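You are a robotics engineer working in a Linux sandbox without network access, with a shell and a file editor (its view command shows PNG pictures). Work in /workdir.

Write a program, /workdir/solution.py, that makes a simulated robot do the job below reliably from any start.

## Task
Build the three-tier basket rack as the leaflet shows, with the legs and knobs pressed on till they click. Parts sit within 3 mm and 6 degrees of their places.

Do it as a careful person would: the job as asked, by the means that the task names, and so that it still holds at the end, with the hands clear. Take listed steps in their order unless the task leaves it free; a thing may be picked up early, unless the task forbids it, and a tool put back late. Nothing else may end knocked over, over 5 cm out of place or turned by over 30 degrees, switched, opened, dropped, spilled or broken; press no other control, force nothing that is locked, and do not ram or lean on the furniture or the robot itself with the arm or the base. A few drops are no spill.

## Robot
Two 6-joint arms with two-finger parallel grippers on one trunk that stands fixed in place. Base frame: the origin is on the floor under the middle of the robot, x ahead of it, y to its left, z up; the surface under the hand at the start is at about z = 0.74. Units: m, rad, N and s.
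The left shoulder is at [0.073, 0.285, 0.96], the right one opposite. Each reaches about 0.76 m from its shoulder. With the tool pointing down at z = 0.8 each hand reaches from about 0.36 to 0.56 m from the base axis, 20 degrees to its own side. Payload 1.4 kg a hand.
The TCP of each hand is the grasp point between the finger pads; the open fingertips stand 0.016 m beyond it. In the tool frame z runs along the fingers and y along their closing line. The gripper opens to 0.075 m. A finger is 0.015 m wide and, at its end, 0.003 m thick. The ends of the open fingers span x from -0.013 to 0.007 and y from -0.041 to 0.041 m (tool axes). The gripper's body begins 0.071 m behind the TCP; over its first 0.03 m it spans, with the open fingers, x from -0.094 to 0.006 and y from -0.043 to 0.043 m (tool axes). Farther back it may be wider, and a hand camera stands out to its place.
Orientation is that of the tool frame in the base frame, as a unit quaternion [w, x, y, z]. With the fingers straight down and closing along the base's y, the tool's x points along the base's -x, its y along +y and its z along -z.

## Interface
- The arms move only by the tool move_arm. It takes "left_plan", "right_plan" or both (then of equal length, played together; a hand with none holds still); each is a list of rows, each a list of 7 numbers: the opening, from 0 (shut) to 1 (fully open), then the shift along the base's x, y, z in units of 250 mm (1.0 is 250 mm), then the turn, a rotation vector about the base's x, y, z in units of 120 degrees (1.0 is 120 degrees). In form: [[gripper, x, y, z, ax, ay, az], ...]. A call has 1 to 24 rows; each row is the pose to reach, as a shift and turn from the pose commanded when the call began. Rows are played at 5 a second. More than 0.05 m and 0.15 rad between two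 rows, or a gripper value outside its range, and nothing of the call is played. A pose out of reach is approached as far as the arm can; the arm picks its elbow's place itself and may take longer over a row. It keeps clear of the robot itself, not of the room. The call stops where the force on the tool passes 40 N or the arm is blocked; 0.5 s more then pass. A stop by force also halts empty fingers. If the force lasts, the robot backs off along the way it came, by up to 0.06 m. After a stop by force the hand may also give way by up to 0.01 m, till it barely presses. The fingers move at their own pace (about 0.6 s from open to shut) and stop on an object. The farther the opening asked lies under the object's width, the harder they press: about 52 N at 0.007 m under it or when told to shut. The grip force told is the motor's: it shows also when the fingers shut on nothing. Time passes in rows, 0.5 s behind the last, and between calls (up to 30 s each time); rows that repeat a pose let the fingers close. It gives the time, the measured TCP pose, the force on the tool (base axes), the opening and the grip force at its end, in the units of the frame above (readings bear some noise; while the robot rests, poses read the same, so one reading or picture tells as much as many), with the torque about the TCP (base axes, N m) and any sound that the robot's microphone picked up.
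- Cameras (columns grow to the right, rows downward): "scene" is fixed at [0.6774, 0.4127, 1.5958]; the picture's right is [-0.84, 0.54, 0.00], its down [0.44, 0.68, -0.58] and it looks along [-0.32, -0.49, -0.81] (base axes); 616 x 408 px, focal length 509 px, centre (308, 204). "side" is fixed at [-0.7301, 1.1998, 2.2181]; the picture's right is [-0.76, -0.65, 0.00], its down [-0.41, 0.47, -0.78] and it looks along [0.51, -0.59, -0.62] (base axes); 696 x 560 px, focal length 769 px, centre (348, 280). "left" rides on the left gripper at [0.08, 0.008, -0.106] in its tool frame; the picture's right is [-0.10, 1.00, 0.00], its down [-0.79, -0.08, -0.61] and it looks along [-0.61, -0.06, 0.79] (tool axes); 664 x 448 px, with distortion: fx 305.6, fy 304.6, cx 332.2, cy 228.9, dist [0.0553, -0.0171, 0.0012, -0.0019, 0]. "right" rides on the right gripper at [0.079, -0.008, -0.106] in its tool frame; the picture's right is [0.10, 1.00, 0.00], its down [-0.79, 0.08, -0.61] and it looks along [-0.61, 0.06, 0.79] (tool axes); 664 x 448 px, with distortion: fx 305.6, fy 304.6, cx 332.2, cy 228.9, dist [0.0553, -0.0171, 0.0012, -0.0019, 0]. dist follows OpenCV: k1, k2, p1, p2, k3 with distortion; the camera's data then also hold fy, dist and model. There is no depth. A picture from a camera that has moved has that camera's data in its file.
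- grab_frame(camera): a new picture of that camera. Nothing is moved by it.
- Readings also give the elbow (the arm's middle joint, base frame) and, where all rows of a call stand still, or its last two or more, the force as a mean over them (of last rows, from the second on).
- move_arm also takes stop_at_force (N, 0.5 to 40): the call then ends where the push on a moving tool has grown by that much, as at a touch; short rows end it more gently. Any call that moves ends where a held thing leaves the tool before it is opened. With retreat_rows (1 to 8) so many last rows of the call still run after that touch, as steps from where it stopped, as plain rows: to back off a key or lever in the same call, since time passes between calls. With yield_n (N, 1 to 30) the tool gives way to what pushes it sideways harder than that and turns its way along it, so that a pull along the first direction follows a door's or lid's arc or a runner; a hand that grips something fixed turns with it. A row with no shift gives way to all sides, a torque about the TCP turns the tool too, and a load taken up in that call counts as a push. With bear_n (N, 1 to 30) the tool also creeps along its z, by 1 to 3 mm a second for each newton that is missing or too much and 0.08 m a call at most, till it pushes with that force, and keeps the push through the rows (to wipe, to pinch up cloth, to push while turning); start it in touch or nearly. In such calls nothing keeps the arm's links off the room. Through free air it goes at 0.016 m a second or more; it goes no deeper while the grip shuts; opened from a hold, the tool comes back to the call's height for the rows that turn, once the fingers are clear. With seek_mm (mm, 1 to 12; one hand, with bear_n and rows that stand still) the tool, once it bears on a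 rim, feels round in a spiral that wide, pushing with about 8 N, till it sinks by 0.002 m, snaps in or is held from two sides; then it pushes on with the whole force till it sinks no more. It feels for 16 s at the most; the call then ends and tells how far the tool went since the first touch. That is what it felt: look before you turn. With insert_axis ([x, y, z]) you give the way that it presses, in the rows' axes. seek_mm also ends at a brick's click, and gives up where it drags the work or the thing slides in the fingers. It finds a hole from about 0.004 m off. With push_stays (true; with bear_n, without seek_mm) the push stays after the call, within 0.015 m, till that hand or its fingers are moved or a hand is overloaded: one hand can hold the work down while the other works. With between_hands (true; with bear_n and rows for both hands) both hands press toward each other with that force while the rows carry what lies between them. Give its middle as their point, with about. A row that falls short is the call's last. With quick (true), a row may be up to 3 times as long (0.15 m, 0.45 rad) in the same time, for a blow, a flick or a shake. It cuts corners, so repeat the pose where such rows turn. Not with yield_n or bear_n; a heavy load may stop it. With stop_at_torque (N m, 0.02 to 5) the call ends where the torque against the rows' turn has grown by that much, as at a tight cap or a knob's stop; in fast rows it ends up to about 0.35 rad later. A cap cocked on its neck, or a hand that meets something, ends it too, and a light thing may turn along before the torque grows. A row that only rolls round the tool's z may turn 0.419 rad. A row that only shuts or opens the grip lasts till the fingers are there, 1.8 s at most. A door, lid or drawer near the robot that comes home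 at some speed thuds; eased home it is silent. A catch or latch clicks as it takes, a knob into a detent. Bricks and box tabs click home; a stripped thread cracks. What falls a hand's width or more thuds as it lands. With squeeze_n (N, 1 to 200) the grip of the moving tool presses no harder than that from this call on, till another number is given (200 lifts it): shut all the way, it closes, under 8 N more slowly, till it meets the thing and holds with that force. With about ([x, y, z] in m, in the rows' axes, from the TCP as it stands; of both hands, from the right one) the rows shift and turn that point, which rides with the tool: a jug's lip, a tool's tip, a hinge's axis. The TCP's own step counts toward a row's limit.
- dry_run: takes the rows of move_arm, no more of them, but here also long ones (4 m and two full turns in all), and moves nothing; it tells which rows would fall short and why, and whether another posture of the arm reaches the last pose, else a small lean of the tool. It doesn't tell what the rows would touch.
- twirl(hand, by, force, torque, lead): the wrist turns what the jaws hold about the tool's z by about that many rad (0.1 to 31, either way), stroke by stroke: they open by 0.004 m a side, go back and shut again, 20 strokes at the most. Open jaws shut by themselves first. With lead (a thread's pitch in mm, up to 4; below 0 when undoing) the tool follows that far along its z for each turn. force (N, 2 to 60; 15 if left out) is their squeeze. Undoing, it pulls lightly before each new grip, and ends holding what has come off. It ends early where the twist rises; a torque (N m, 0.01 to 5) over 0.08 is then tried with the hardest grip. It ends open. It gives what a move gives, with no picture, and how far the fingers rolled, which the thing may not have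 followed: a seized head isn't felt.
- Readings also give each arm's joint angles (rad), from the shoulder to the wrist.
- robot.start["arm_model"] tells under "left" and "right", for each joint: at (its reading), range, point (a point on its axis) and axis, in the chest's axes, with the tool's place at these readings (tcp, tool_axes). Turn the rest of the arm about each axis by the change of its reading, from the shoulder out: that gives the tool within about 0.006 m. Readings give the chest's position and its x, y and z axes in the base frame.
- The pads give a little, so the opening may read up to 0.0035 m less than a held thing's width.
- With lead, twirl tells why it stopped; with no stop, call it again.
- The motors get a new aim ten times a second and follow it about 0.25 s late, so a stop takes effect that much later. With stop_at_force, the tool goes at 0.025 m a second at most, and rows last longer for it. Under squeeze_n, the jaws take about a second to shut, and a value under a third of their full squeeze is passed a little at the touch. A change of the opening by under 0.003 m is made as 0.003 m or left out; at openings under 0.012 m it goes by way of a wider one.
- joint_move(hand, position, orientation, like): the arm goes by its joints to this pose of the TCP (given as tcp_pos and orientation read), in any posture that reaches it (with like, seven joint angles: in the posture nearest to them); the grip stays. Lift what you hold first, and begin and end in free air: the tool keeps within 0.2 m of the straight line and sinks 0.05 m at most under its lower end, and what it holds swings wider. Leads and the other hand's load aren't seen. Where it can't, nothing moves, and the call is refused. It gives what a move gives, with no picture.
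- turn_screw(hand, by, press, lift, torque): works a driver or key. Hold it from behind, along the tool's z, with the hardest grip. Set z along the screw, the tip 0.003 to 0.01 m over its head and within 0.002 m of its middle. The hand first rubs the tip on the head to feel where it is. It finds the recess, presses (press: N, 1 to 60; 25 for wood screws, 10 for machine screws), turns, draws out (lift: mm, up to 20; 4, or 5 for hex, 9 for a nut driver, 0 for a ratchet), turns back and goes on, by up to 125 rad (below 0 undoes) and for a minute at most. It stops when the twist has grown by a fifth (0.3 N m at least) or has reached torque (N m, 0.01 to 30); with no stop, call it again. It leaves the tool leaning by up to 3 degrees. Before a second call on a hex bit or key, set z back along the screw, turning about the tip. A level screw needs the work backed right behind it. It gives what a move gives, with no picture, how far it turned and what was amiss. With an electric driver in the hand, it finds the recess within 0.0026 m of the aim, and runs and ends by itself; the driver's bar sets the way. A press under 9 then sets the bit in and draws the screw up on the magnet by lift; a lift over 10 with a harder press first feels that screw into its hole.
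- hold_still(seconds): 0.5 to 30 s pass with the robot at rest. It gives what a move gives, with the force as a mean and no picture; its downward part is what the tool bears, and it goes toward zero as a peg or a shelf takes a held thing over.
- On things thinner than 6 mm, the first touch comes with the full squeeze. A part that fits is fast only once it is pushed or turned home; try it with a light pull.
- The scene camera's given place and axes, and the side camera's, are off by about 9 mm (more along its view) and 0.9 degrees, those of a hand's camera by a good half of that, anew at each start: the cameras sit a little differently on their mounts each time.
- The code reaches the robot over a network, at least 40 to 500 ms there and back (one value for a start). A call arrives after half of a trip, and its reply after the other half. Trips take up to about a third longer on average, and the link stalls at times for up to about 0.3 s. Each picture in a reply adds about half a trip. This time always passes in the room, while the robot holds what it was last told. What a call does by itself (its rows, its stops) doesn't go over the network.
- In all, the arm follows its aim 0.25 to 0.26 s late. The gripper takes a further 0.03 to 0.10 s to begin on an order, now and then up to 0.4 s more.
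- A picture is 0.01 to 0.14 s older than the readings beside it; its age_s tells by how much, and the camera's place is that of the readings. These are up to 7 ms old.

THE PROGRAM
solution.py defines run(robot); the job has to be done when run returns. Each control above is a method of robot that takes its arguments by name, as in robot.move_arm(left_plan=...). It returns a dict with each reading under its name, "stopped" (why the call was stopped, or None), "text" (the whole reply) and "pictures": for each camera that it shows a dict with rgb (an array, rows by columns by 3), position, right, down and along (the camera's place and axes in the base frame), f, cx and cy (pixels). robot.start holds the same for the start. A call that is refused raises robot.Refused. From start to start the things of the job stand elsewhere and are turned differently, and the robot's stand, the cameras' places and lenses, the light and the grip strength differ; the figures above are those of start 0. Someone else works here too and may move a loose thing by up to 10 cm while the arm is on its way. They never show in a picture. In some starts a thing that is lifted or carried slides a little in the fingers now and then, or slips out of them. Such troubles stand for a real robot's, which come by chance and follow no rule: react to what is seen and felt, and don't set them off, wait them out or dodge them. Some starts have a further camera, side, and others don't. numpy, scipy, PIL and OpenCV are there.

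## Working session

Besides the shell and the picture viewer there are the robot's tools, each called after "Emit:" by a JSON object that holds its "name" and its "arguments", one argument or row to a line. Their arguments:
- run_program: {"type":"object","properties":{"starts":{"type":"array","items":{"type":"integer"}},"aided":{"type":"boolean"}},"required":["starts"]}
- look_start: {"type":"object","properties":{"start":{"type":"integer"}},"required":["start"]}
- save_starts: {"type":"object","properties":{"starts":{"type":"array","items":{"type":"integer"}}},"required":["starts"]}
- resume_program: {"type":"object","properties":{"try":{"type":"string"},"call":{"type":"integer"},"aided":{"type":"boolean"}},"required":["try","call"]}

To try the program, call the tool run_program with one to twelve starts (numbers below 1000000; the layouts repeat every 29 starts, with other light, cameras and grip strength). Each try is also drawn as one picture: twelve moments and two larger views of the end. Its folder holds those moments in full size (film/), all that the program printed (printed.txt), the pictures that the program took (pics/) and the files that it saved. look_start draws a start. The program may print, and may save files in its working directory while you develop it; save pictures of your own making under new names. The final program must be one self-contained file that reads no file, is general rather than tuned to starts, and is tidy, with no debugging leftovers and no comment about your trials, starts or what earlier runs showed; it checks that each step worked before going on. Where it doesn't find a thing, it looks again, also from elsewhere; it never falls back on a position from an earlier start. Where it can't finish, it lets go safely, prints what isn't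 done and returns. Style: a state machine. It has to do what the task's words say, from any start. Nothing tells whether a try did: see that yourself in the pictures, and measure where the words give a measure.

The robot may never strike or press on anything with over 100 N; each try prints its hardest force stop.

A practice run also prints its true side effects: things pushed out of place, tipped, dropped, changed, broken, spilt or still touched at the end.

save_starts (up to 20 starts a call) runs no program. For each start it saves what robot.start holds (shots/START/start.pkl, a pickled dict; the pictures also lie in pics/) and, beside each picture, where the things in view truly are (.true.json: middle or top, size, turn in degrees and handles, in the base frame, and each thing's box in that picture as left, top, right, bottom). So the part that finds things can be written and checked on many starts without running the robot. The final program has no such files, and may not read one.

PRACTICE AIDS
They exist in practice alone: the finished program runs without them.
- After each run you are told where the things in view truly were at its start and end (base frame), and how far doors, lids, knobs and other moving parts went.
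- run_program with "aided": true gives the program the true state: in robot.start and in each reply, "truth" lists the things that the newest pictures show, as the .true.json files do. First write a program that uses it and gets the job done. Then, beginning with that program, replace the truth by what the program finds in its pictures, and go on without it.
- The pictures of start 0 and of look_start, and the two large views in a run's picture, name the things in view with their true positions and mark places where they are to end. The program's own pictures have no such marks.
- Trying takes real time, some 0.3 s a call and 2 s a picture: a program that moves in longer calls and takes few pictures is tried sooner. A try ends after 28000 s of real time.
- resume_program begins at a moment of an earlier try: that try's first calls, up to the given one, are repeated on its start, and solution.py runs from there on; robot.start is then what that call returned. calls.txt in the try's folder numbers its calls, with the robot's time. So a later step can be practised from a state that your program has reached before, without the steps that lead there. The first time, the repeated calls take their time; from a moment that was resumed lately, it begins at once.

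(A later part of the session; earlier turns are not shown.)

```bash
cd /workdir && cat src/f_*.py src/c_*.py src/h_*.py
```

```text
# ---------------------------------------------------------------- what can be done with each kind of part

class Grasp:
    """A pinch: the tool's pose in the part's axes, the width between the pads, and how much it is disliked."""

    def __init__(self, tool, width, cost):
        self.tool, self.width, self.cost = tool, width, cost
        self.opening = min(width + 16 * MM, OPEN) * (width > 0)


class Kind:
    """A kind of part. It looks the same after `fold` turns about its z; `downs` are the sides that it can rest on;
    `pinches` are (point, closing direction, width, cost) in mm, the point being where the pads' middles go."""

    def __init__(self, name, shape, fold, downs, pinches=(), depths=(3,)):
        self.name, self.shape, self.fold = name, shape, fold
        self.spins = poses(np.zeros(3), turns(np.arange(fold) * 2 * math.pi / fold, 2))
        self.rests = [self.resting(turn_onto(unit(np.array(down, float) + [1e-9, 0, 0]), -EZ)) for down in downs]
        self.skin = self.thinned(shape.edges(np.array([1.0, 0.5, 0.2]))[0], shape.radius / 9)
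        self.grasps = [grasp for pinch in pinches for grasp in self.around(*pinch, depths)]
        self.tools = np.array([grasp.tool for grasp in self.grasps]).reshape(-1, 4, 4)
        self.costs = np.array([grasp.cost for grasp in self.grasps])

    def resting(self, axes):
        """The pose with these axes that touches the floor z = 0, its middle over the origin."""
        return pose(-(axes @ self.shape.middle) * [1, 1, 0] - (self.shape.corners @ axes[2]).min() * EZ, axes)

    @staticmethod
    def thinned(points, spacing):
        return points[np.unique((points / spacing).round(), axis=0, return_index=True)[1]]

    def around(self, point, closing, width, cost, depths):
        """The grasps of one pinch from all the directions in which the open hand is clear of the part."""
        grasps = []
        for flip in (1,) if self.fold > 2 else (1, -1):
            y = flip * np.array(closing, float)
            for angle in np.arange(0, 360, 9) * DEG:
                z = rot(y * angle) @ -EZ if abs(y[2]) < 0.5 else rot(y * angle) @ EX
                axes = np.stack([cross(y, z), y, z], 1)
                for depth in depths:
                    tool = pose((point - axes @ [-2.0, 0, depth]) * MM, axes)
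                    grasp = Grasp(tool, width * MM, cost + 0.03 * max(depth, 0))
                    tools = np.array([tool, tool @ pose(-0.012 * EZ), tool, tool])
                    openings = [grasp.opening, grasp.opening, grasp.width + 8 * MM, grasp.width + 3 * MM]
                    balls = gripper_balls(tools, np.array(openings))
                    room = self.shape.distance(balls.reshape(-1, 3)).reshape(4, -1) - HAND[:, 3]
                    if room[:3].min() > 2.5 * MM and room[3].min() > 0.5 * MM and room[0, HAND[:, 2] < -0.025].min() > 6 * MM:
                        grasps.append(grasp)
        return grasps

    def firm(self, grasp):
        """Whether enough of both pads bears on the part."""
        pad = np.array([(x, 0, z) for x in range(-14, 6, 2) for z in range(-12, 12, 2) if x > z - 17]) * MM
        inside = [self.shape.distance(apply(grasp.tool, pad + side * (grasp.width / 2 - MM) * EY)) < 0 for side in (-1, 1)]
        return min(np.sum(inside, 1)) >= 12

    def level(self, place, like):
        """The pose, shifted and turned in the plane from like, that is nearest to place."""
        turn = rot(EZ * yaw_of(place @ inv(like)))
        shift = (apply(place, self.shape.middle) - apply(like, self.shape.middle)) * [1, 1, 0]
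        middle = apply(like, self.shape.middle)
        return pose(middle + shift - turn @ middle, turn) @ like

    def tipped(self, place):
        """Whether a pose is of any but the usual rest."""
        return abs(place[2, 2] - self.rests[0][2, 2]) > 0.1

    def alike(self, place, like):
        """Whether a fit that starts from either of two resting poses would end the same."""
        if self is LEG:
            return abs(place[:3, 2] @ like[:3, 2]) > 0.9
        return abs(place[2, 3] - like[2, 3]) < MM and np.linalg.norm(gap(self.nearest_spin(place, like), like)[3:]) < 0.45

    def nearest_spin(self, place, like):
        """The pose that looks the same as place and is turned least from like."""
        if self.fold > 2:
            return pose(place[:3, 3], turn_onto(like[:3, 2], place[:3, 2]) @ like[:3, :3])
        options = place @ self.spins
        return options[(options[:, :3, :3] * like[:3, :3]).sum((1, 2)).argmax()]


BASKET = Kind("basket", basket_shape(), 2, [-EZ, EZ],
              [((93, y, 30), EX, 3, 0.2 + abs(y) / 60) for y in (-30, 0, 30)]
              + [((x, 63, 30), EY, 3, abs(x) / 100) for x in (-58, -32, 32, 58)])
DIVIDER = Kind("divider", divider_shape(), 2, [EY],
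               [((0, 0, 34), EY, 3, 0), ((0, 0, 12), EY, 3, 0.5), ((0, 0, 23), EZ, 46, 1)]
               + [((42, 0, 17), EZ, 34, 1), ((42, 0, 20), EY, 3, 1)], (3, 10.5))
LEG = Kind("leg", leg_shape(), 36, [EX, -EZ],
           [((0, 0, z), EY, 20, cost) for z, cost in ((6, 0.8), (11, 0.1), (19, 0), (30, 0), (41, 0), (50, 0), (55, 0.8))], (2, 7, 10.5))
KNOB = Kind("knob", knob_shape(), 36, [-EZ, EX, EZ], [((0, 0, z), EY, 21.6, 0) for z in (6, 10, 13)], (2, 6.5, 9.5))
CUP = Kind("cup", cup_shape(), 1, [-EZ, EX, -EX, -EY, (0, 26, -7), (0, -8, 33)],
           [((0, -2, 25), EX, 58, 0), ((0, -16.5, 26), EY, 3, 0.1), ((0, -2, 11), EX, 58, 0.3), ((0, 0, 12), EY, 36, 0.3)])
HOLDER = Kind("holder", holder_shape(), 2, [-EZ])
POSTS = np.array([(x, y, 41.5) for x in (-90, 90) for y in (-60, 60)]) * MM
FLOOR = 5.9 * MM
TIERS = ("green", "yellow", "red")
KIT = {**{(BASKET, colour): 1 for colour in TIERS},
       (HOLDER, "wood"): 1, (CUP, "blue"): 2, (DIVIDER, "white"): 3, (LEG, "white"): 8, (KNOB, "black"): 4}


class Part(Body):
    """A thing of the kit that has been found."""

    def __init__(self, kind, colour, place, parent=None):
        super().__init__(kind.shape, colour, place, parent)
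        self.kind = kind
        self.built = False
        self.score = self.credits = 0.0
        self.moves = 0
        self.distance = 1.0
        self.contents = [Part(DIVIDER, "white", pose((0, y * MM, 8 * MM)), self) for y in (-36, 0, 36) if kind is HOLDER]

    def credit(self, score):
        self.credits += max(score - 0.7, 0)

    def trust(self):
        """How sure it is that the part is there, from all the pictures that bore it out."""
        return 9.0 if self.built else self.parent.trust() if isinstance(self.parent, Part) else self.credits

    def middle(self):
        return apply(self.world(), self.shape.middle)


# ---------------------------------------------------------------- the parts

TABLE = 0.74
HOLED = ("green", "yellow", "red", "blue", "black")
COLOURS = {  # tests on light, blueness, redness, and on the first two against the bench nearby
    "green": lambda light, blue, red, lift, tint: [(0.15 * np.clip(light + 0.6, 0, 0.4) - red - 0.16) / 0.1,
                                                   (0.2 - blue - red * 0.2) / 0.1],
    "red": lambda light, blue, red, lift, tint: [(red - 0.45) / 0.15],
    "yellow": lambda light, blue, red, lift, tint: [(-blue - 0.5) / 0.2, (0.42 - red) / 0.08, (red + 0.1) / 0.08,
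                                                    (-blue - 2.6 * red) / 0.1],
    "blue": lambda light, blue, red, lift, tint: [(blue - 0.45) / 0.15],
    "wood": lambda light, blue, red, lift, tint: [(-blue - 0.13) / 0.06, (red - 0.07) / 0.04, (0.5 - red) / 0.08,
                                                  (blue + 3.2 * red) / 0.08, (-blue - 0.6 * red) / 0.08],
    "black": lambda light, blue, red, lift, tint: [(2.4 * np.clip(blue, 0, 0.25) - light - 0.85) / 0.2, (blue + 0.24) / 0.08,
                                                   (0.5 - blue) / 0.1, (0.21 - np.abs(red + 0.03)) / 0.06],
    "white": lambda light, blue, red, lift, tint: [(tint - 0.032) / 0.02 + lift / 0.16, (0.16 - blue) / 0.03,
                                                   (0.085 - np.abs(red)) / 0.03, (light + 0.55) / 0.15,
                                                   (tint + 0.04) / 0.03],
    "dark": lambda light, blue, red, lift, tint: [(-lift - 0.4) / 0.15],
    "bench": lambda light, blue, red, lift, tint: [(0.04 - np.abs(tint)) / 0.015, (0.05 - np.abs(red)) / 0.02,
                                                   (light + 0.7) / 0.15],
}


def basket_shape(post=10.9, deck=41.5, stud=5.4, top=53.6, wx=94.55, wy=64.55, wall=3.1, rim=41.9, floor=5.9):
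    s = Shape(2.5)
    for i in (-1, 1):
        for j in (-1, 1):
            s.cylinder(i * 90, j * 60, (0, deck), post)
            s.cylinder(i * 90, j * 60, (deck, top - 1.2), stud)
            s.cylinder(i * 90, j * 60, (top - 1.2, top), stud - 1.2, (False, True))
        s.box((-90, 90), (i * wy, i * (wy - wall)), (1.8, rim))
        s.box((i * wx, i * (wx - wall)), (-60, 60), (1.8, rim))
        s.box((-5, 5), (i * 56, i * 62), (floor, 39), edges=False)
    s.box((wall - wx, wx - wall), (wall - wy, wy - wall), (1.8, floor))
    return s.finish()


def leg_shape(radius=10.0, body=59.7, stud=5.5, top=71.7, bevel=1.2):
    s = Shape(1.5)
    s.cylinder(0, 0, (0, body), radius)
    s.cylinder(0, 0, (body, top - bevel), stud, (True, False))
    s.circle(0, 0, 0, 7.2)
    s.cylinder(0, 0, (top - bevel, top), stud - bevel, (False, True))
    return s.finish()


def knob_shape(radius=10.68, side=16.0, top=24.0):
    s = Shape(1.0)
    s.cylinder(0, 0, (0, side), radius, (True, False))
    s.dome(side, radius, top - side)
    return s.finish()


def divider_shape(half=60.6, thick=1.5, top=34.0, tab=46.0, tab_foot=22.0, tab_top=16.0):
    s = Shape(2.0)
    s.box((-half, half), (-thick, thick), (0, top), edges=False)
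    grip = [(-tab_foot, top), (tab_foot, top), (tab_top, tab), (-tab_top, tab)]
    s.prism(*[[(x, y, z) for x, z in grip] for y in (-thick, thick)], edges=False)
    side = [(half, 0), (half, top), (tab_foot, top), (tab_top, tab)]
    outline = side + [(-x, z) for x, z in side[::-1]]
    for k, (x, z) in enumerate(outline):
        for y in (-thick, thick):
            s.line((x, y, z), (outline[k - 1][0], y, outline[k - 1][1]))
        s.line((x, -thick, z), (x, thick, z))
    return s.finish()


def holder_shape(half=67.8, wide=50.0, base=7.6, pitch=36.0, pocket=6.9, top=21.7, length=66.5):
    s = Shape(2.5)
    s.box((-half, half), (-wide, wide), (0, base))
    for y in (-pitch, 0, pitch):
        s.box((-length, length), (y - pocket, y + pocket), (base, top))
    return s.finish()


def cup_shape(half=29.0, deep=18.0, wall=3.0, rim=36.8, top=44.6, reach=25.1, lip=3.0, low=25.8, under=41.6):
    s = Shape(2.0)
    s.box((-half, half), (-deep, wall - deep), (0, rim), edges=False)
    s.box((-half, half), (deep - wall, deep), (0, top), edges=False)
    for i in (-1, 1):
        s.box((i * half, i * (half - wall)), (-deep, deep), (0, rim), edges=False)
    s.box((-half, half), (-deep, deep), (0, wall), edges=False)
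    s.box((-half, half), (deep - wall, reach), (under, top), edges=False)
    s.box((-half, half), (reach - lip, reach), (low, top), edges=False)
    side = [(-deep, rim), (-deep, 0), (deep, 0), (deep, under), (reach - lip, under), (reach - lip, low), (reach, low),
            (reach, top), (deep - wall, top), (deep - wall, rim)]
    for k, (y, z) in enumerate(side):
        for x in (-half, half):
            s.line((x, y, z), (x, *side[k - 1]))
        s.line((-half, y, z), (half, y, z)) if k < 9 else None
    inner = half - wall
    s.line((-inner, wall - deep, rim), (inner, wall - deep, rim))
    for x in (-inner, inner):
        s.line((x, wall - deep, rim), (x, deep - wall, rim))
    return s.finish()


# z, back, front, inner and outer face of a finger whose pad lies at y = 0 (tool axes, mm)
FINGER = np.array([(-62, -78.0, 7.7, 4.1, 26.2), (-50, -65.0, 7.56, 2.9, 21.28), (-40, -54.0, 7.45, 1.95, 17.18),
                   (-30, -43.25, 7.34, 1.0, 13.09), (-20, -32.65, 7.23, 0, 8.99), (-13, -28.15, 7.15, 0, 6.24),
                   (-5, -23.05, 7.07, 0, 4.84), (3, -17.75, 6.98, 0, 3.5), (10, -11.35, 6.9, 0, 2.31),
                   (13.6, -8.2, 6.75, 0, 1.7)])


def finger_shape(side):
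    s = Shape(1.0)
    cuts = [[(x, side * y, z) for x, y in ((back, inner), (back, outer), (front, outer), (front, inner))]
            for z, back, front, inner, outer in FINGER]
    for k, (near, far) in enumerate(zip(cuts, cuts[1:])):
        s.prism(near, far, edges=False)
        if 0 < k < 8:
            s.line(near[2], far[2])
        if k > 3:
            s.line(near[0], far[0])
    s.line(cuts[-1][2], cuts[-1][3])
    return s.finish()


def palm_shape():
    s = Shape()
    for y in range(-52, 52, 13):
        s.box((-92, 9), (y, y + 13), (-100, -62), edges=False)
    return s.finish()


def trunk_shape():
    s = Shape(50)
    s.box((-130, 170), (-440, 440), (760, 835), edges=False)
    s.cylinder(-50, 0, (830, 1600), 55)
    for side in (-1, 1):
        s.cylinder(60, side * 300, (830, 1000), 55)
    return s.finish()


FINGERS = {side: finger_shape(side) for side in (-1, 1)}
PALM = palm_shape()
TRUNK = trunk_shape()


# ---------------------------------------------------------------- what is known of the bench

CELL = 0.01
CELLS = np.stack(np.meshgrid(*(np.arange(low, high + CELL / 2, CELL) for low, high in zip(BENCH_LOW, BENCH_HIGH)),
                             TABLE + CELL * np.arange(19), indexing="ij"), -1)
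FAR = 0.04
WALL = 0.015


class World:
    """The parts found so far, the bench's near and right edges (a wall stands just beyond the right one), and the space
    over the bench that no camera has yet seen to be empty."""

    def __init__(self, arms):
        self.arms = arms
        self.parts, self.ghosts = [], []
        self.unknown = np.ones(CELLS.shape[:3], bool)
        self.cleanness = np.zeros(CELLS.shape[:2])
        self.near, self.right = 0.385, -0.48
        self.field = None

    def bodies(self):
        return [body for part in self.parts for body in [part] + part.contents]

    def standing(self):
        """The bodies that no hand holds."""
        return [body for body in self.bodies() if all(body is not arm.held for arm in self.arms)]

    def remove(self, part):
        for group in [self.parts] + [other.contents for other in self.parts]:
            if part in group:
                group.remove(part)

    def carve(self, view):
        """Whatever lies between the camera and the bench or a known part is empty."""
        bench, known = (view.likeness("bench") > 0).astype(np.uint8), np.zeros(view.open.shape, np.uint8)
        for body in self.standing():
            if body.middle()[2] < TABLE + 0.06:
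                known |= cv2.dilate(view.silhouette(body.shape, body.world()), disc(3))
        plain = cv2.morphologyEx(bench | (view.likeness("yellow") > 0), cv2.MORPH_OPEN, disc(2))
        _, labels, stats, _ = cv2.connectedComponentsWithStats(plain | known)
        light = np.bincount(labels.ravel(), view.channels()[0].ravel()) / np.maximum(stats[:, 4], 1)
        plain &= ((stats[:, 4] > 0.05 * plain.size) | (light > -0.12))[labels]  # a dim island is the side of something else
        plain = cv2.morphologyEx(plain | known, cv2.MORPH_CLOSE, disc(4))
        ok, at, _ = self.steeply_seen(view, CELLS[self.unknown])
        ok[ok] = plain[at] > 0
        self.unknown[self.unknown] = ~ok
        self.field = None
        ok, at, ranges = self.steeply_seen(view, CELLS[:, :, 0])
        to_dirt = cv2.distanceTransform(bench | known | (view.open == 0), cv2.DIST_L2, 3)[at] * ranges / view.focus[0]
        votes = np.where(to_dirt < 0.7 * CELL, -1.5, np.where(known[at], 0.2, 1)) * np.minimum(0.35 / ranges, 1) ** 2
        self.cleanness[ok] = np.clip(self.cleanness[ok] + votes, -1, 1.4)
        top = ndimage.binary_opening(~self.unknown[:, :, 0] & (self.cleanness > 0), np.ones((3, 3)))
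        self.near = min([0.385] + list(CELLS[top.sum(1) > 14, 0, 0, 0] - CELL))
        self.right = min([-0.48] + list(CELLS[0, top.sum(0) > 6, 0, 1] - CELL))

    @staticmethod
    def steeply_seen(view, points):
        """Which points a picture shows from above, and their pixels and ranges."""
        eye = view.world()[:3, 3]
        pixels, ok = view.shown(apply(inv(view.world()), points))
        ranges = np.linalg.norm(points - eye, axis=-1)
        ok &= eye[2] - points[..., 2] > 0.35 * ranges
        return ok, tuple(pixels[ok].round().astype(int).T[::-1]), ranges[ok]

    def foreign(self, points):
        """How far points lie from anything unknown that stands on the bench."""
        if self.field is None:
            solid = np.logical_and.accumulate(self.unknown, 2)
            solid[..., :2] &= solid[..., 2:3]
            solid = ndimage.binary_opening(solid, np.ones((2, 2, 1)))
            solid[(CELLS[..., 0] < self.near + 0.025) | (CELLS[..., 1] < self.right + 0.025)] = False
            padded = np.pad(solid, ((10, 10), (10, 10), (0, 10)))
            self.field = (ndimage.distance_transform_edt(~padded) - ndimage.distance_transform_edt(padded)) * CELL
        index = (points - CELLS[0, 0, 0]) / CELL + [10, 10, 0]
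        return ndimage.map_coordinates(self.field, index.T, order=1, mode="nearest") - 0.4 * CELL

    @staticmethod
    def under(points):
        """The index of the bench's cell under each point."""
        index = np.clip(((points[..., :2] - BENCH_LOW) / CELL).round().astype(int), 0, np.array(CELLS.shape[:2]) - 1)
        return index[..., 0], index[..., 1]

    def bare(self, points):
        """Whether the bench has been seen under each point."""
        return ~self.unknown[:, :, 0][self.under(points)]

    def clean(self, points):
        """Whether not even a thin thing, such as a cable, lies under each point."""
        return self.cleanness[self.under(points)] > 0

    def room(self, centres, radii, skip=(), other=None, far=FAR):
        """For each set of balls, how far it is from touching anything or the other balls, up to far."""
        sets = centres.reshape(-1, len(radii), 3)
        rooms = np.minimum((np.minimum(sets[..., 2] - TABLE, sets[..., 1] - self.right + WALL) - radii).min(1), far)
        clear = rooms > -5 * MM
        if clear.any():
            points, sizes = sets[clear].reshape(-1, 3), np.tile(radii, clear.sum())
            room = np.minimum(self.foreign(points) - sizes, np.repeat(rooms[clear], len(radii)))
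            lows, highs = (np.ascontiguousarray(points.T) + sign * (sizes + np.maximum(room, 0)) for sign in (-1, 1))
            near = (lows[0] < TRUNK.high[0] + 5 * MM) & (sizes < 0.053)
            room[near] = np.minimum(room[near], TRUNK.distance(points[near]) - sizes[near] - 5 * MM)
            for body in self.standing() + self.ghosts:
                if body not in skip:
                    place = body.world()
                    middle, half = apply(place, body.shape.middle), np.abs(place[:3, :3]) @ (body.shape.high - body.shape.low) / 2
                    near = np.flatnonzero(((lows < (middle + half)[:, None]) & (highs > (middle - half)[:, None])).all(0))
                    if len(near):
                        room[near] = np.minimum(room[near], body.shape.distance(apply(inv(place), points[near])) - sizes[near])
            if other:
                room = np.minimum(room, ball_room(points, *other, far + radii.max()) - sizes)
            rooms[clear] = room.reshape(-1, len(radii)).min(1)
        return rooms.reshape(centres.shape[:-2])


def ball_room(points, centres, radii, far=0.1):
    """How far each point lies outside all of these balls, up to far."""
    room, reach = np.full(len(points), far), far + radii[:, None]
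    near = np.arange(len(points))
    for axis, (low, high) in enumerate(zip((centres - reach).min(0), (centres + reach).max(0))):
        near = near[(points[near, axis] > low) & (points[near, axis] < high)]
    for chunk in np.array_split(near, len(near) // 4000 + 1):
        room[chunk] = np.minimum((cdist(points[chunk], centres) - radii).min(1), far)
    return room
```

```bash
cd /workdir && cat src/k_*.py src/e_*.py
```

```text
# ---------------------------------------------------------------- looking for the parts

SURE = 0.2


def overlap(first, second):
    """Whether two parts can't both be where they seem to be."""
    depth = -first.shape.distance(apply(inv(first.world()) @ second.world(), second.kind.skin)).min()
    return depth > 2.5 * MM or first.kind is second.kind and np.linalg.norm(first.middle() - second.middle()) < 0.4 * first.shape.radius


class Scout:
    """Keeps the world's list of parts true to the pictures."""

    def __init__(self, rig, world, mover):
        self.rig, self.world, self.mover = rig, world, mover
        self.spots = CELLS[3:-6:2, 4:-4:2, 0].reshape(-1, 3)
        self.unseen = np.where(self.spots[:, 1] < 0.42, 1.0, 0.2)
        self.searches = 0

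    def of(self, kind, colour):
        """The parts of a kind, the surest first."""
        return sorted((part for part in self.world.bodies() if part.kind is kind and part.colour == colour),
                      key=lambda part: -part.trust())

    def sure(self, kind, colour):
        """The parts of a kind that the pictures bear out well and that have bench round them, as many as the kit has."""
        return [part for part in self.of(kind, colour) if part.trust() >= SURE and (
            part.parent or self.world.bare(ring(*part.middle(), part.shape.radius + 0.015)).mean() > 0.35)][:KIT[kind, colour]]

    def missing(self):
        return [sort for sort, count in KIT.items() if len(self.sure(*sort)) < count]

    def observe(self, view, fitted=None):
        """Follow, drop and add loose parts by what a picture shows; one may have been fitted to it already."""
        doubts = []
        for part in [part for part in self.world.parts if part.parent is None and not part.built and part is not fitted]:
            seen = self.follow(view, part)
            seen.score -= UNUSUAL * part.kind.tipped(part.place)
            if seen.shown > 0.5 and seen.score < 0.8:
                doubts.append((part, seen))
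        lacking = self.missing()
        for (kind, colour), count in KIT.items():
            doubted = [(part, seen) for part, seen in doubts if part.kind is kind and part.colour == colour]
            if not doubted and ((kind, colour) not in lacking or kind is DIVIDER and (HOLDER, "wood") in lacking):
                continue
            known = [body for part in self.world.parts if all(part is not d for d, _ in doubted)
                     for body in [part] + part.contents]
            for new in find(view, kind, colour, known):
                old = next((d for d in doubted if overlap(d[0], new)), None)
                if old:
                    doubted.remove(old)
                    if new.score > old[1].score + 0.03:
                        old[0].place = new.place
                    old[0].credit(new.score)
                elif self.plausible(new):
                    new.credit(new.score)
                    self.world.parts.append(new)
            for part, seen in doubted:
                if seen.score < 0.45:
                    self.world.remove(part)
            for extra in self.of(kind, colour)[count + (count > 1):]:
                self.world.remove(extra)
        self.world.carve(view)

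    def follow(self, view, part):
        """Fit a known part to a picture, and keep the fit if it is good and from about as near as the last."""
        others, before = self.world.bodies(), part.place
        seen = Evidence(view, part, others)
        if seen.shown < 0.12:
            return seen
        seen = settle(view, part, others, {part: loose(0.004, 0.08)}, (7, 3))
        distance = np.linalg.norm(part.middle() - view.world()[:3, 3]) / max(seen.shown, 0.1) ** 0.5
        moved = np.linalg.norm(part.place[:3, 3] - before[:3, 3]) > 0.01 * (1 + distance)
        if (seen.score > 0.6 or seen.edges > 0.75) and (distance < 1.3 * part.distance or moved and seen.score > 0.8):
            part.place, part.distance = part.kind.level(part.place, before), distance
        else:
            part.place = before
        if seen.shown > 0.5 and seen.score >= 0.8:
            part.credit(seen.score)
        return seen

    def plausible(self, part):
        """Whether a new part lies on the bench, about within reach and clear of the others."""
        return (apply(part.place, part.kind.skin)[:, 0].min() > BENCH_LOW[0] - 0.01
                and min(np.linalg.norm((part.middle() - arm.foot)[:2]) for arm in self.rig.arms) < 0.71 + part.shape.radius
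                and not any(overlap(body, part) for body in self.world.standing()))

    def viewpoint(self, arm, points, weights, count=300, heights=(0.88, 1.02), normal=None):
        """Angles from which a hand's camera sees much of these points, nearby, from above and, if given, along a normal."""
        centre = points[RANDOM.choice(len(points), count, p=weights / weights.sum())]
        azimuth = np.arctan2(centre[:, 1] - arm.foot[1], centre[:, 0] - arm.foot[0])
        tilt, swing, roll = RANDOM.uniform([-15, -35, -90], [45, 35, 90], (count, 3)).T * DEG
        axes = turns(azimuth, 2) @ turns(math.pi - tilt, 1) @ turns(swing, 0) @ turns(roll, 2)
        sight = axes @ unit(np.array([-0.3, 0, 1]))
        drop = RANDOM.uniform(*heights, count) + 0.1 - centre[:, 2]
        eyes = centre + sight * (drop / np.minimum(sight[:, 2], -0.3))[:, None] + RANDOM.normal(0, 0.02, (count, 3))
        tools = poses(eyes - axes @ CAMERA, axes)
        q, slack = arm.solve(tools)
        facing = np.ones(count) if normal is None else (sight @ normal) ** 2
        ok = (slack > 0.1) & (sight[:, 2] < (-0.6 if normal is None else -0.52)) & (facing > 0.3)
        if ok.any():
            other = arm.other.balls(arm.other.q if arm.other.held else arm.other.parking, OPEN, arm.other.load())
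            ok[ok] = self.world.room(*arm.balls(q[ok], OPEN), other=other) > 0.03
        gains = []
        for camera in tools[ok] @ arm.mount:
            seen = apply(inv(camera), points)
            x, y = (seen[:, :2] / np.maximum(seen[:, 2:], 1e-3)).T
            shown = (np.abs(x) < 0.95) & (y > -0.66) & (y < 0.12)
            gains.append((weights * shown / np.maximum(np.linalg.norm(seen, axis=1), 0.3) ** 2).sum())
        return [q[ok][k] for k in np.argsort(-facing[ok] * gains)[:4]]

    def visit(self, arm, viewpoints):
        """A picture from the first of these viewpoints that the arm can get to, fixed in the base frame."""
        arm.trim = np.eye(4)
        for q in viewpoints:
            if self.mover.reach(arm, q, OPEN, shake=0.75):
                view = self.rig.look(arm)
                view.attach(None)
                return view
        return None

    def note(self, view):
        """Mark the spots of the bench that a picture showed well."""
        pixels, ok = view.shown(apply(inv(view.world()), self.spots))
        eye = view.world()[:3, 3]
        ok &= np.linalg.norm(self.spots - eye, axis=1) < 0.5
        for body in self.world.standing():
            into = inv(body.world())
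            ok[ok] = np.isinf(body.shape.hit(apply(into, eye), (self.spots[ok] - eye) @ into[:3, :3].T))
        self.unseen[ok] *= 0.1

    def survey(self):
        """Look at the baskets from both hands to learn the arms' faults, and find the parts in these pictures."""
        self.world.carve(self.rig.overlook("scene"))
        for arm in self.rig.arms[::-1]:
            self.mover.park(arm)
        fixed = [self.rig.overlook(camera) for camera in ("scene", "side") if camera in self.rig.robot.start["pictures"]]
        wide = loose(0.02, 0.2, 0.012, 0.05)
        for view in fixed:
            self.world.carve(view)
        rough = [part for colour in TIERS for part in find(fixed[0], BASKET, colour, [], BASKET.rests[:1], wide)[:1]]
        corners = np.array([apply(part.place, corner) for part in rough for corner in POSTS]).reshape(-1, 3)
        shots, sightings, unknown = [], [], np.where(self.world.clean(self.spots), 0.4, 1.5)
        for arm in self.rig.arms:
            count, weights = 0, np.where(np.linalg.norm(corners - arm.foot, axis=1) < 0.78, 25.0, 0.1)
            for _ in range(8):
                near = np.linalg.norm(self.spots - arm.foot, axis=1) < 0.7
                view = self.visit(arm, self.viewpoint(arm, np.vstack([self.spots, corners]),
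                                                      np.append(self.unseen * near * unknown + 1e-3, weights), 120))
                if view:
                    shots.append((arm, arm.q, view))
                    self.note(view)
                    weights[view.shown(apply(inv(view.place), corners))[1]] *= 0.7
                    found = self.sightings(arm, view, wide)
                    sightings += found
                    count += bool(found)
                if count == 4:
                    break
        if not sightings:
            raise Trouble("no basket can be seen")
        for colour, place in calibrate(self.rig.arms, sightings).items():
            self.world.parts.append(Part(BASKET, colour, place))
            self.world.parts[-1].credit(1.0)
        self.world.unknown[:], self.world.cleanness[:] = True, 0
        for camera, view in zip(list(self.rig.cameras), fixed):
            Fit([view], {view: [0.012] * 3 + [0.02] * 3}, self.world.parts, reach=20)
            self.rig.cameras[camera] = view.place
        for arm, q, view in shots:
            view.place = arm.tool(q) @ arm.mount
            self.observe(view)
        for view in fixed:
            self.world.carve(view)
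        for arm in self.rig.arms:
            arm.update()

    @staticmethod
    def sightings(arm, view, free):
        found = []
        for colour in TIERS:
            for part in find(view, BASKET, colour, [], BASKET.rests[:1], free, 0.76)[:1]:
                fit = Fit([view], {part: 2 * free}, [part], reach=3)
                turn = np.kron(np.eye(2), arm.node.place[:3, :3].T)
                found.append((arm, arm.q, colour, inv(arm.node.place) @ part.place, turn @ fit.spread(part) @ turn.T))
        return found

    def focus(self, arm, part, least=0.6):
        """Find a part anew from close by, and by it how high the hand is."""
        whole, view = part.parent if isinstance(part.parent, Part) else part, self.rig.look(arm)
        free = {whole: loose(4 * MM, 4 * DEG, 0.01 * MM, 0.01 * DEG), arm.node: loose(0.01 * MM, 0.01 * DEG, 3 * MM, 0.5 * DEG)}
        priors = whole.place, arm.node.place
        seen = settle(view, whole, self.world.bodies(), free, (7, 3, NUDGES, 20, 30))
        log("focus", part.kind.name, f"shown {seen.shown:.2f} score {seen.score:.2f} edges {seen.edges:.2f}", gap(whole.place, priors[0]) * S6, gap(arm.node.place, priors[1]) * S6)
        show(view, [whole] + whole.contents, self.world.bodies())
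        if max(seen.score, seen.edges) < least:
            whole.place, arm.node.place = priors
            self.observe(view)
            self.doubt(whole)
            raise Trouble(f"the {whole.kind.name} can't be made out where it was")
        whole.place, whole.distance = whole.kind.level(whole.place, priors[0]), 0.2
        arm.trim = arm.node.place @ inv(arm.tool(arm.q))
        self.observe(view, whole if seen.score > 0.75 or whole.kind is not CUP else None)
        if part is not whole and (seen := Evidence(view, part, self.world.bodies())).score < least and seen.edges < 0.8:
            raise Trouble(f"the {part.kind.name} can't be made out in its holder")

    def doubt(self, part):
        """Have the next search look for a part again, first where it was."""
        part.credits = 0.0
        self.unseen += 30 * self.around(part)

    def around(self, part):
        return np.exp(-(np.linalg.norm((self.spots - part.middle())[:, :2], axis=1) / 0.1) ** 2)

    def forget(self, part):
        self.doubt(part)
        self.world.remove(part)

    def face(self, arm, body, normal=None):
        """A picture of a body from some place over it."""
        points = apply(body.world(), body.kind.skin)
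        heights = points[:, 2].max() + np.array([-0.03, 0.15])
        return self.visit(arm, self.viewpoint(arm, points, np.ones(len(points)), 4000, heights, normal))

    def refind(self, seat):
        """Find the rack anew by the basket on this seat, its top one."""
        site, free = seat.chain()[-1], [arm for arm in self.rig.arms if not arm.held]
        for attempt in range(5):
            view = self.face(free[attempt % len(free)], seat.part) if attempt else self.rig.overlook("scene")
            found = view and find(view, BASKET, seat.colour, [], BASKET.rests[:1], least=0.62, level=seat.world()[2, 3])
            if found:
                shift = BASKET.nearest_spin(found[0].place, seat.world()) @ inv(seat.world())
                log("refound", attempt, found[0].score, gap(shift @ site.place, site.place) * S6)
                site.place = BASKET.level(shift @ site.place, site.place)
                return
        raise Trouble("the rack can't be found")

    def search(self):
        """Take one more picture: of where the bench has been seen least, or every other time of a part that is in doubt."""
        interest = self.unseen * np.where(self.world.clean(self.spots), 0.2, 1)
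        doubtful = [part for sort in self.missing() for part in self.of(*sort) if part not in self.sure(*sort)]
        self.searches += 1
        if doubtful and self.searches % 2:
            interest = self.around(RANDOM.choice(doubtful))
        wants = [interest * (np.linalg.norm(self.spots - arm.foot, axis=1) < 0.76) for arm in self.rig.arms]
        arm, weights = max(zip(self.rig.arms, wants), key=lambda pair: pair[1].sum() * RANDOM.uniform(0.5, 1))
        view = self.visit(arm, self.viewpoint(arm, self.spots, weights + 1e-9))
        if view:
            self.observe(view)
            self.note(view)
        self.unseen *= 0.9
        self.unseen += 0.002


# ---------------------------------------------------------------- the arms

OPEN = 0.075
# What parts the true tool from the motors' readings: six joint offsets, the sag of two wrist joints, the shift and
# lean of the arm's foot, and the shift of the TCP. These are the values expected before anything has been seen.
FAULT_MEAN = np.array([0, 6, 0, 0, 0, 0, 10, 4.5, 0, 0, 0, 0, -14, 0, 0, 0]) * 1e-3
FAULT_SPREAD = np.array([5, 7, 5, 40, 22, 30, 3, 2, 8, 4, 3, 4, 5, 1, 0.5, 1]) * 1e-3
JOINT_PLAY = np.array([2.2, 0.8, 0.8, 1.2, 1.0, 0.8]) * 1e-3
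STIFFNESS = np.array([80.0, 80.0, 80.0, 10.0, 10.0, 10.0])
FRICTION = np.array([4, 14, 9, 11, 7, 6]) * 1e-3
STRAIGHTEST = 0.11
SAG = np.array([0, 4, -3, 5.5, 0, 0]) * 1e-3


def hand_balls():
    """Balls (x, y, z, radius, side) that fill the gripper; those with a side ride on that finger."""
    balls = []
    for z, step in ((13.2, 3.5), (9, 4.5), (4, 6), (-2, 7), (-10, 8), (-20, 10), (-32, 13), (-46, 17), (-60, 22)):
        back, front, inner, outer = (np.interp(z, FINGER[:, 0], FINGER[:, k]) for k in range(1, 5))
        radius = max((outer - inner) / 2, 1.6) + max(0.0, -z - 15) * 0.06
        for x in np.linspace(back + radius * 0.7, front - radius * 0.7, round((front - back - radius) / step) + 1):
            balls += [(x, side * (inner + radius), z, radius, side) for side in (-1, 1)]
    balls += [(x, y, -84, 23, 0) for x in (-80, -56, -32, -8) for y in (-29, 0, 29)]
    balls += [(-44, 0, z, 42, 0) for z in (-110, -140, -175)]
    balls += [(-80, 0, -112, 25, 0), (82, 0, -110, 28, 0), (50, 0, -116, 16, 0), (28, 0, -118, 16, 0), (6, 0, -120, 16, 0)]
    return np.array(balls) * [MM, MM, MM, MM, 1]


HAND = hand_balls()
LINK_RADII = np.array([52, 52, 52, 48, 48, 48, 50, 60, 54, 54]) * MM
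NO_LOAD = np.zeros((0, 3))


def gripper_balls(tools, opening):
    """Centres of the gripper's balls for an array of tool poses."""
    centres = HAND[:, :3] + np.multiply.outer(np.multiply.outer(opening, HAND[:, 4]) / 2, EY)
    return centres @ np.swapaxes(tools[..., :3, :3], -1, -2) + tools[..., None, :3, 3]


class Arm:
    """One arm. Its angles are azimuth, three pitches, swing and roll: R = Rz Ry Ry Ry Rx Rz."""

    def __init__(self, side, start):
        self.side = side
        model, real = start["arm_model"][side], [0, 1, 3, 4, 5, 6]
        chest = np.array(start["chest position"])
        point, axis = np.array(model["point"])[real] + chest, unit(np.array(model["axis"], float)[real])
        tool = pose(np.array(model["tcp"]) + chest, Rotation.from_matrix(np.array(model["tool_axes"]).T).as_matrix())
        hub = point[5] + axis[5] * ((point[4] - point[5]) @ axis[5])
        self.foot = np.append(point[0, :2], point[1, 2])
        self.lengths = np.linalg.norm(np.diff([self.foot, point[1], point[2], point[3], hub], axis=0), axis=1)
        self.offset = tool[:3, :3].T @ (tool[:3, 3] - hub)
        self.faults = FAULT_MEAN.copy()
        at = self.plain_angles(tool, self.offset)[0]
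        signs = np.sign((self.jacobian(at)[3:].T * axis).sum(1))
        spans = np.array(model["range"])[real] - np.array(model["at"])[real][:, None]
        self.limits = np.sort(at[:, None] + signs[:, None] * spans, axis=1)
        self.limits[2, 0] = STRAIGHTEST
        self.read(start)
        self.aim = self.q.copy()
        self.opening = self.width
        self.trim, self.sag = np.eye(4), SAG
        self.adrift = False
        self.node = Node(self.tool(self.q))
        self.pinch = Node(np.eye(4), self.node)
        self.mount = self.held = self.grasp = self.other = None
        out = np.sign(self.foot[1])
        self.parking = self.solve(pose((0.29, out * 0.34, 1.07), turns(out * 0.17, 2) @ turns(2.95, 1)))[0]

    def read(self, reply):
        self.reading = quaternion_pose(reply[self.side + "_tcp_pos"], reply[self.side + "_orientation"])
        self.q = self.plain_angles(self.reading, self.offset)[0]
        self.width = reply[self.side + "_grip_width"]
        self.force = np.array(reply[self.side + "_force"])

    def plain_frames(self, q, offset):
        """Shoulder, elbow, wrist and hub points, the wrist's axes and the tool's pose, for an array of angles."""
        out = np.stack([np.cos(q[..., 0]), np.sin(q[..., 0]), np.zeros_like(q[..., 0])], -1)
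        points = [self.foot + self.lengths[0] * out]
        pitches = np.cumsum(q[..., 1:4], -1)
        for k in range(3):
            pitch = pitches[..., k, None]
            points.append(points[-1] + self.lengths[k + 1] * (np.sin(pitch) * out + np.cos(pitch) * EZ))
        wrist = turns(q[..., 0], 2) @ turns(pitches[..., 2], 1)
        axes = wrist @ turns(q[..., 4], 0) @ turns(q[..., 5], 2)
        return points, wrist, poses(points[-1] + axes @ offset, axes)

    def plain_angles(self, tools, offset, straightest=0.0):
        """Angles for an array of tool poses, and how far the elbow could still stretch."""
        hub = tools[..., :3, 3] - tools[..., :3, :3] @ offset - self.foot
        azimuth = np.arctan2(hub[..., 1], hub[..., 0])
        m = turns(-azimuth, 2) @ tools[..., :3, :3]
        pitch = np.arctan2(m[..., 0, 2], m[..., 2, 2]) % (2 * math.pi)
        near, upper, fore, link = self.lengths
        x = np.hypot(hub[..., 0], hub[..., 1]) - near - link * np.sin(pitch)
        z = hub[..., 2] - link * np.cos(pitch)
        elbow = np.arccos(np.clip((x * x + z * z - upper ** 2 - fore ** 2) / (2 * upper * fore), -1, math.cos(straightest)))
        shoulder = np.arctan2(x, z) - np.arctan2(fore * np.sin(elbow), upper + fore * np.cos(elbow))
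        return np.stack([azimuth, shoulder, elbow, pitch - shoulder - elbow, -np.arcsin(np.clip(m[..., 1, 2], -1, 1)),
                         np.arctan2(m[..., 1, 0], m[..., 1, 1])], -1), upper + fore - np.hypot(x, z)

    def commanded(self, q):
        return self.plain_frames(q, self.offset)[2]

    def bend(self, q):
        """How far the links stand from what the motors read."""
        pitch = q[..., 1:4].sum(-1)
        bend = np.zeros(q.shape) + self.faults[:6]
        bend[..., 3] += self.faults[6] * np.sin(pitch)
        bend[..., 4] += self.faults[7] * np.sin(q[..., 4]) * np.cos(pitch)
        return bend

    def stand(self):
        lean = rot(np.append(self.faults[11:13], 0))
        return pose(self.foot + self.faults[8:11] - lean @ self.foot, lean)

    def tool(self, q):
        """Where the tool truly is at these motor angles."""
        return self.stand() @ self.plain_frames(q + self.bend(q), self.offset + self.faults[13:])[2]

    def solve(self, tools):
        """Motor angles for an array of true tool poses, and their least distance from a limit."""
        q, stretch = self.plain_angles(inv(self.stand()) @ tools, self.offset + self.faults[13:], STRAIGHTEST + 0.03)
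        q = q - self.bend(q)
        return q, np.minimum(np.minimum(self.slack(q), stretch * 25), 1.3 - np.abs(q[..., 4]))

    def jacobian(self, q, point=None):
        points, wrist, tool = self.plain_frames(q, self.offset)
        axes = np.stack([np.zeros_like(points[0]) + EZ] + [wrist[..., 1]] * 3 + [wrist[..., 0], tool[..., :3, 2]], -2)
        origins = np.stack([np.zeros_like(points[0]) + self.foot] + points + points[-1:], -2)
        levers = (tool[..., :3, 3] if point is None else point)[..., None, :] - origins
        return np.swapaxes(np.concatenate([cross(axes, levers), axes], -1), -1, -2)

    def pushing(self, q, point, force):
        """How far beyond these angles the motors must aim for the arm to push with a force at a point."""
        return force @ self.jacobian(q, point)[..., :3, :] / STIFFNESS

    def friction(self, q):
        """How far beyond a joint its motor must aim before it moves; the shoulder's grows with the reach."""
        reach = np.linalg.norm((self.plain_frames(q, self.offset)[0][3] - self.foot)[:2])
        return FRICTION + [0, 0.03 * (reach - 0.33), 0, 0, 0, 0]

    def slack(self, q):
        return np.minimum(q - self.limits[:, 0], self.limits[:, 1] - q).min(-1)

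    def balls(self, q, opening, load=NO_LOAD):
        """Centres and radii of the balls that fill the arm and its load (points in tool axes) for an array of angles."""
        (shoulder, elbow, wrist, hub), axes, tool = self.plain_frames(q + self.bend(q), self.offset + self.faults[13:])
        links = [hub - 0.05 * axes[..., 0], wrist - 0.025 * axes[..., 0]]
        links += [wrist + (elbow - wrist) * f for f in (0, 0.2, 0.4, 0.6, 0.8, 1)]
        links += [elbow + (shoulder - elbow) * f for f in (0.25, 0.5)]
        carried = load @ np.swapaxes(tool[..., :3, :3], -1, -2) + tool[..., None, :3, 3]
        centres = np.concatenate([gripper_balls(tool, opening), np.stack(links, -2), carried], -2)
        return apply(self.stand(), centres), np.concatenate([HAND[:, 3], LINK_RADII, np.zeros(len(load))])

    def load(self):
        return apply(self.pinch.place @ self.held.place, self.held.kind.skin) if self.held else NO_LOAD

    def update(self):
        self.node.place = self.trim @ self.tool(self.q)

    def angles(self, tool):
        """Motor angles for a tool pose near the place that the camera last looked at."""
        return self.solve(inv(self.trim) @ tool)[0]

    def fingers(self):
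        return [Body(FINGERS[side], "black", pose(side * self.width / 2 * EY), self.node) for side in (-1, 1)]

    def gripper(self):
        return self.fingers() + [Body(PALM, "black", np.eye(4), self.node)]


def calibrate(arms, sightings):
    """Fit the arms' faults to sightings (arm, angles, thing, its pose in the tool's axes, covariance there) of things
    that stand still on the bench. Returns the things' poses."""
    things = list(dict.fromkeys(s[2] for s in sightings))
    size = len(FAULT_MEAN)
    x = np.concatenate([arm.faults for arm in arms] + [np.zeros(3 * len(things))])
    roots = []
    for arm, q, thing, seen, covariance in sightings:
        world = arm.tool(q) @ seen
        k = size * len(arms) + 3 * things.index(thing)
        x[k:k + 3] = world[0, 3], world[1, 3], yaw_of(world)
        turn = np.kron(np.eye(2), arm.tool(q)[:3, :3])
        play = arm.jacobian(q, world[:3, 3]) * JOINT_PLAY
        floor = np.diag([0.3 * MM] * 3 + [0.1 * DEG] * 3) ** 2
        roots.append(np.linalg.inv(np.linalg.cholesky(3 * turn @ covariance @ turn.T + play @ play.T + floor)))

    def errors(x):
        for k, arm in enumerate(arms):
            arm.faults = x[size * k:size * (k + 1)]
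        flats = x[size * len(arms):].reshape(-1, 3)
        places = {thing: flat_pose(f[0], f[1], TABLE, f[2]) for thing, f in zip(things, flats)}
        misses = [gap(arm.tool(q) @ seen, places[thing]) for arm, q, thing, seen, _ in sightings]
        for miss in misses:
            miss[5] = wrap(miss[5], math.pi)
        misses = [root @ miss for root, miss in zip(roots, misses)]
        return np.concatenate(misses + [(arm.faults - FAULT_MEAN) / FAULT_SPREAD for arm in arms]), places

    slopes = None
    for k, scale in enumerate((1e3, 30, 15, 8, 5, 4, 4)):
        e = errors(x)[0]
        if k in (0, 2):
            slopes = np.array([(errors(x + 1e-6 * d)[0] - e) / 1e-6 for d in np.eye(len(x))]).T
        weights = np.ones(len(e))
        n = 6 * len(sightings)
        weights[:n] = np.repeat(1 / (1 + (e[:n].reshape(-1, 6) ** 2).sum(1) / scale ** 2), 6)
        x = x - np.linalg.solve(slopes.T @ (slopes * weights[:, None]), slopes.T @ (weights * e))
    return errors(x)[1]
```

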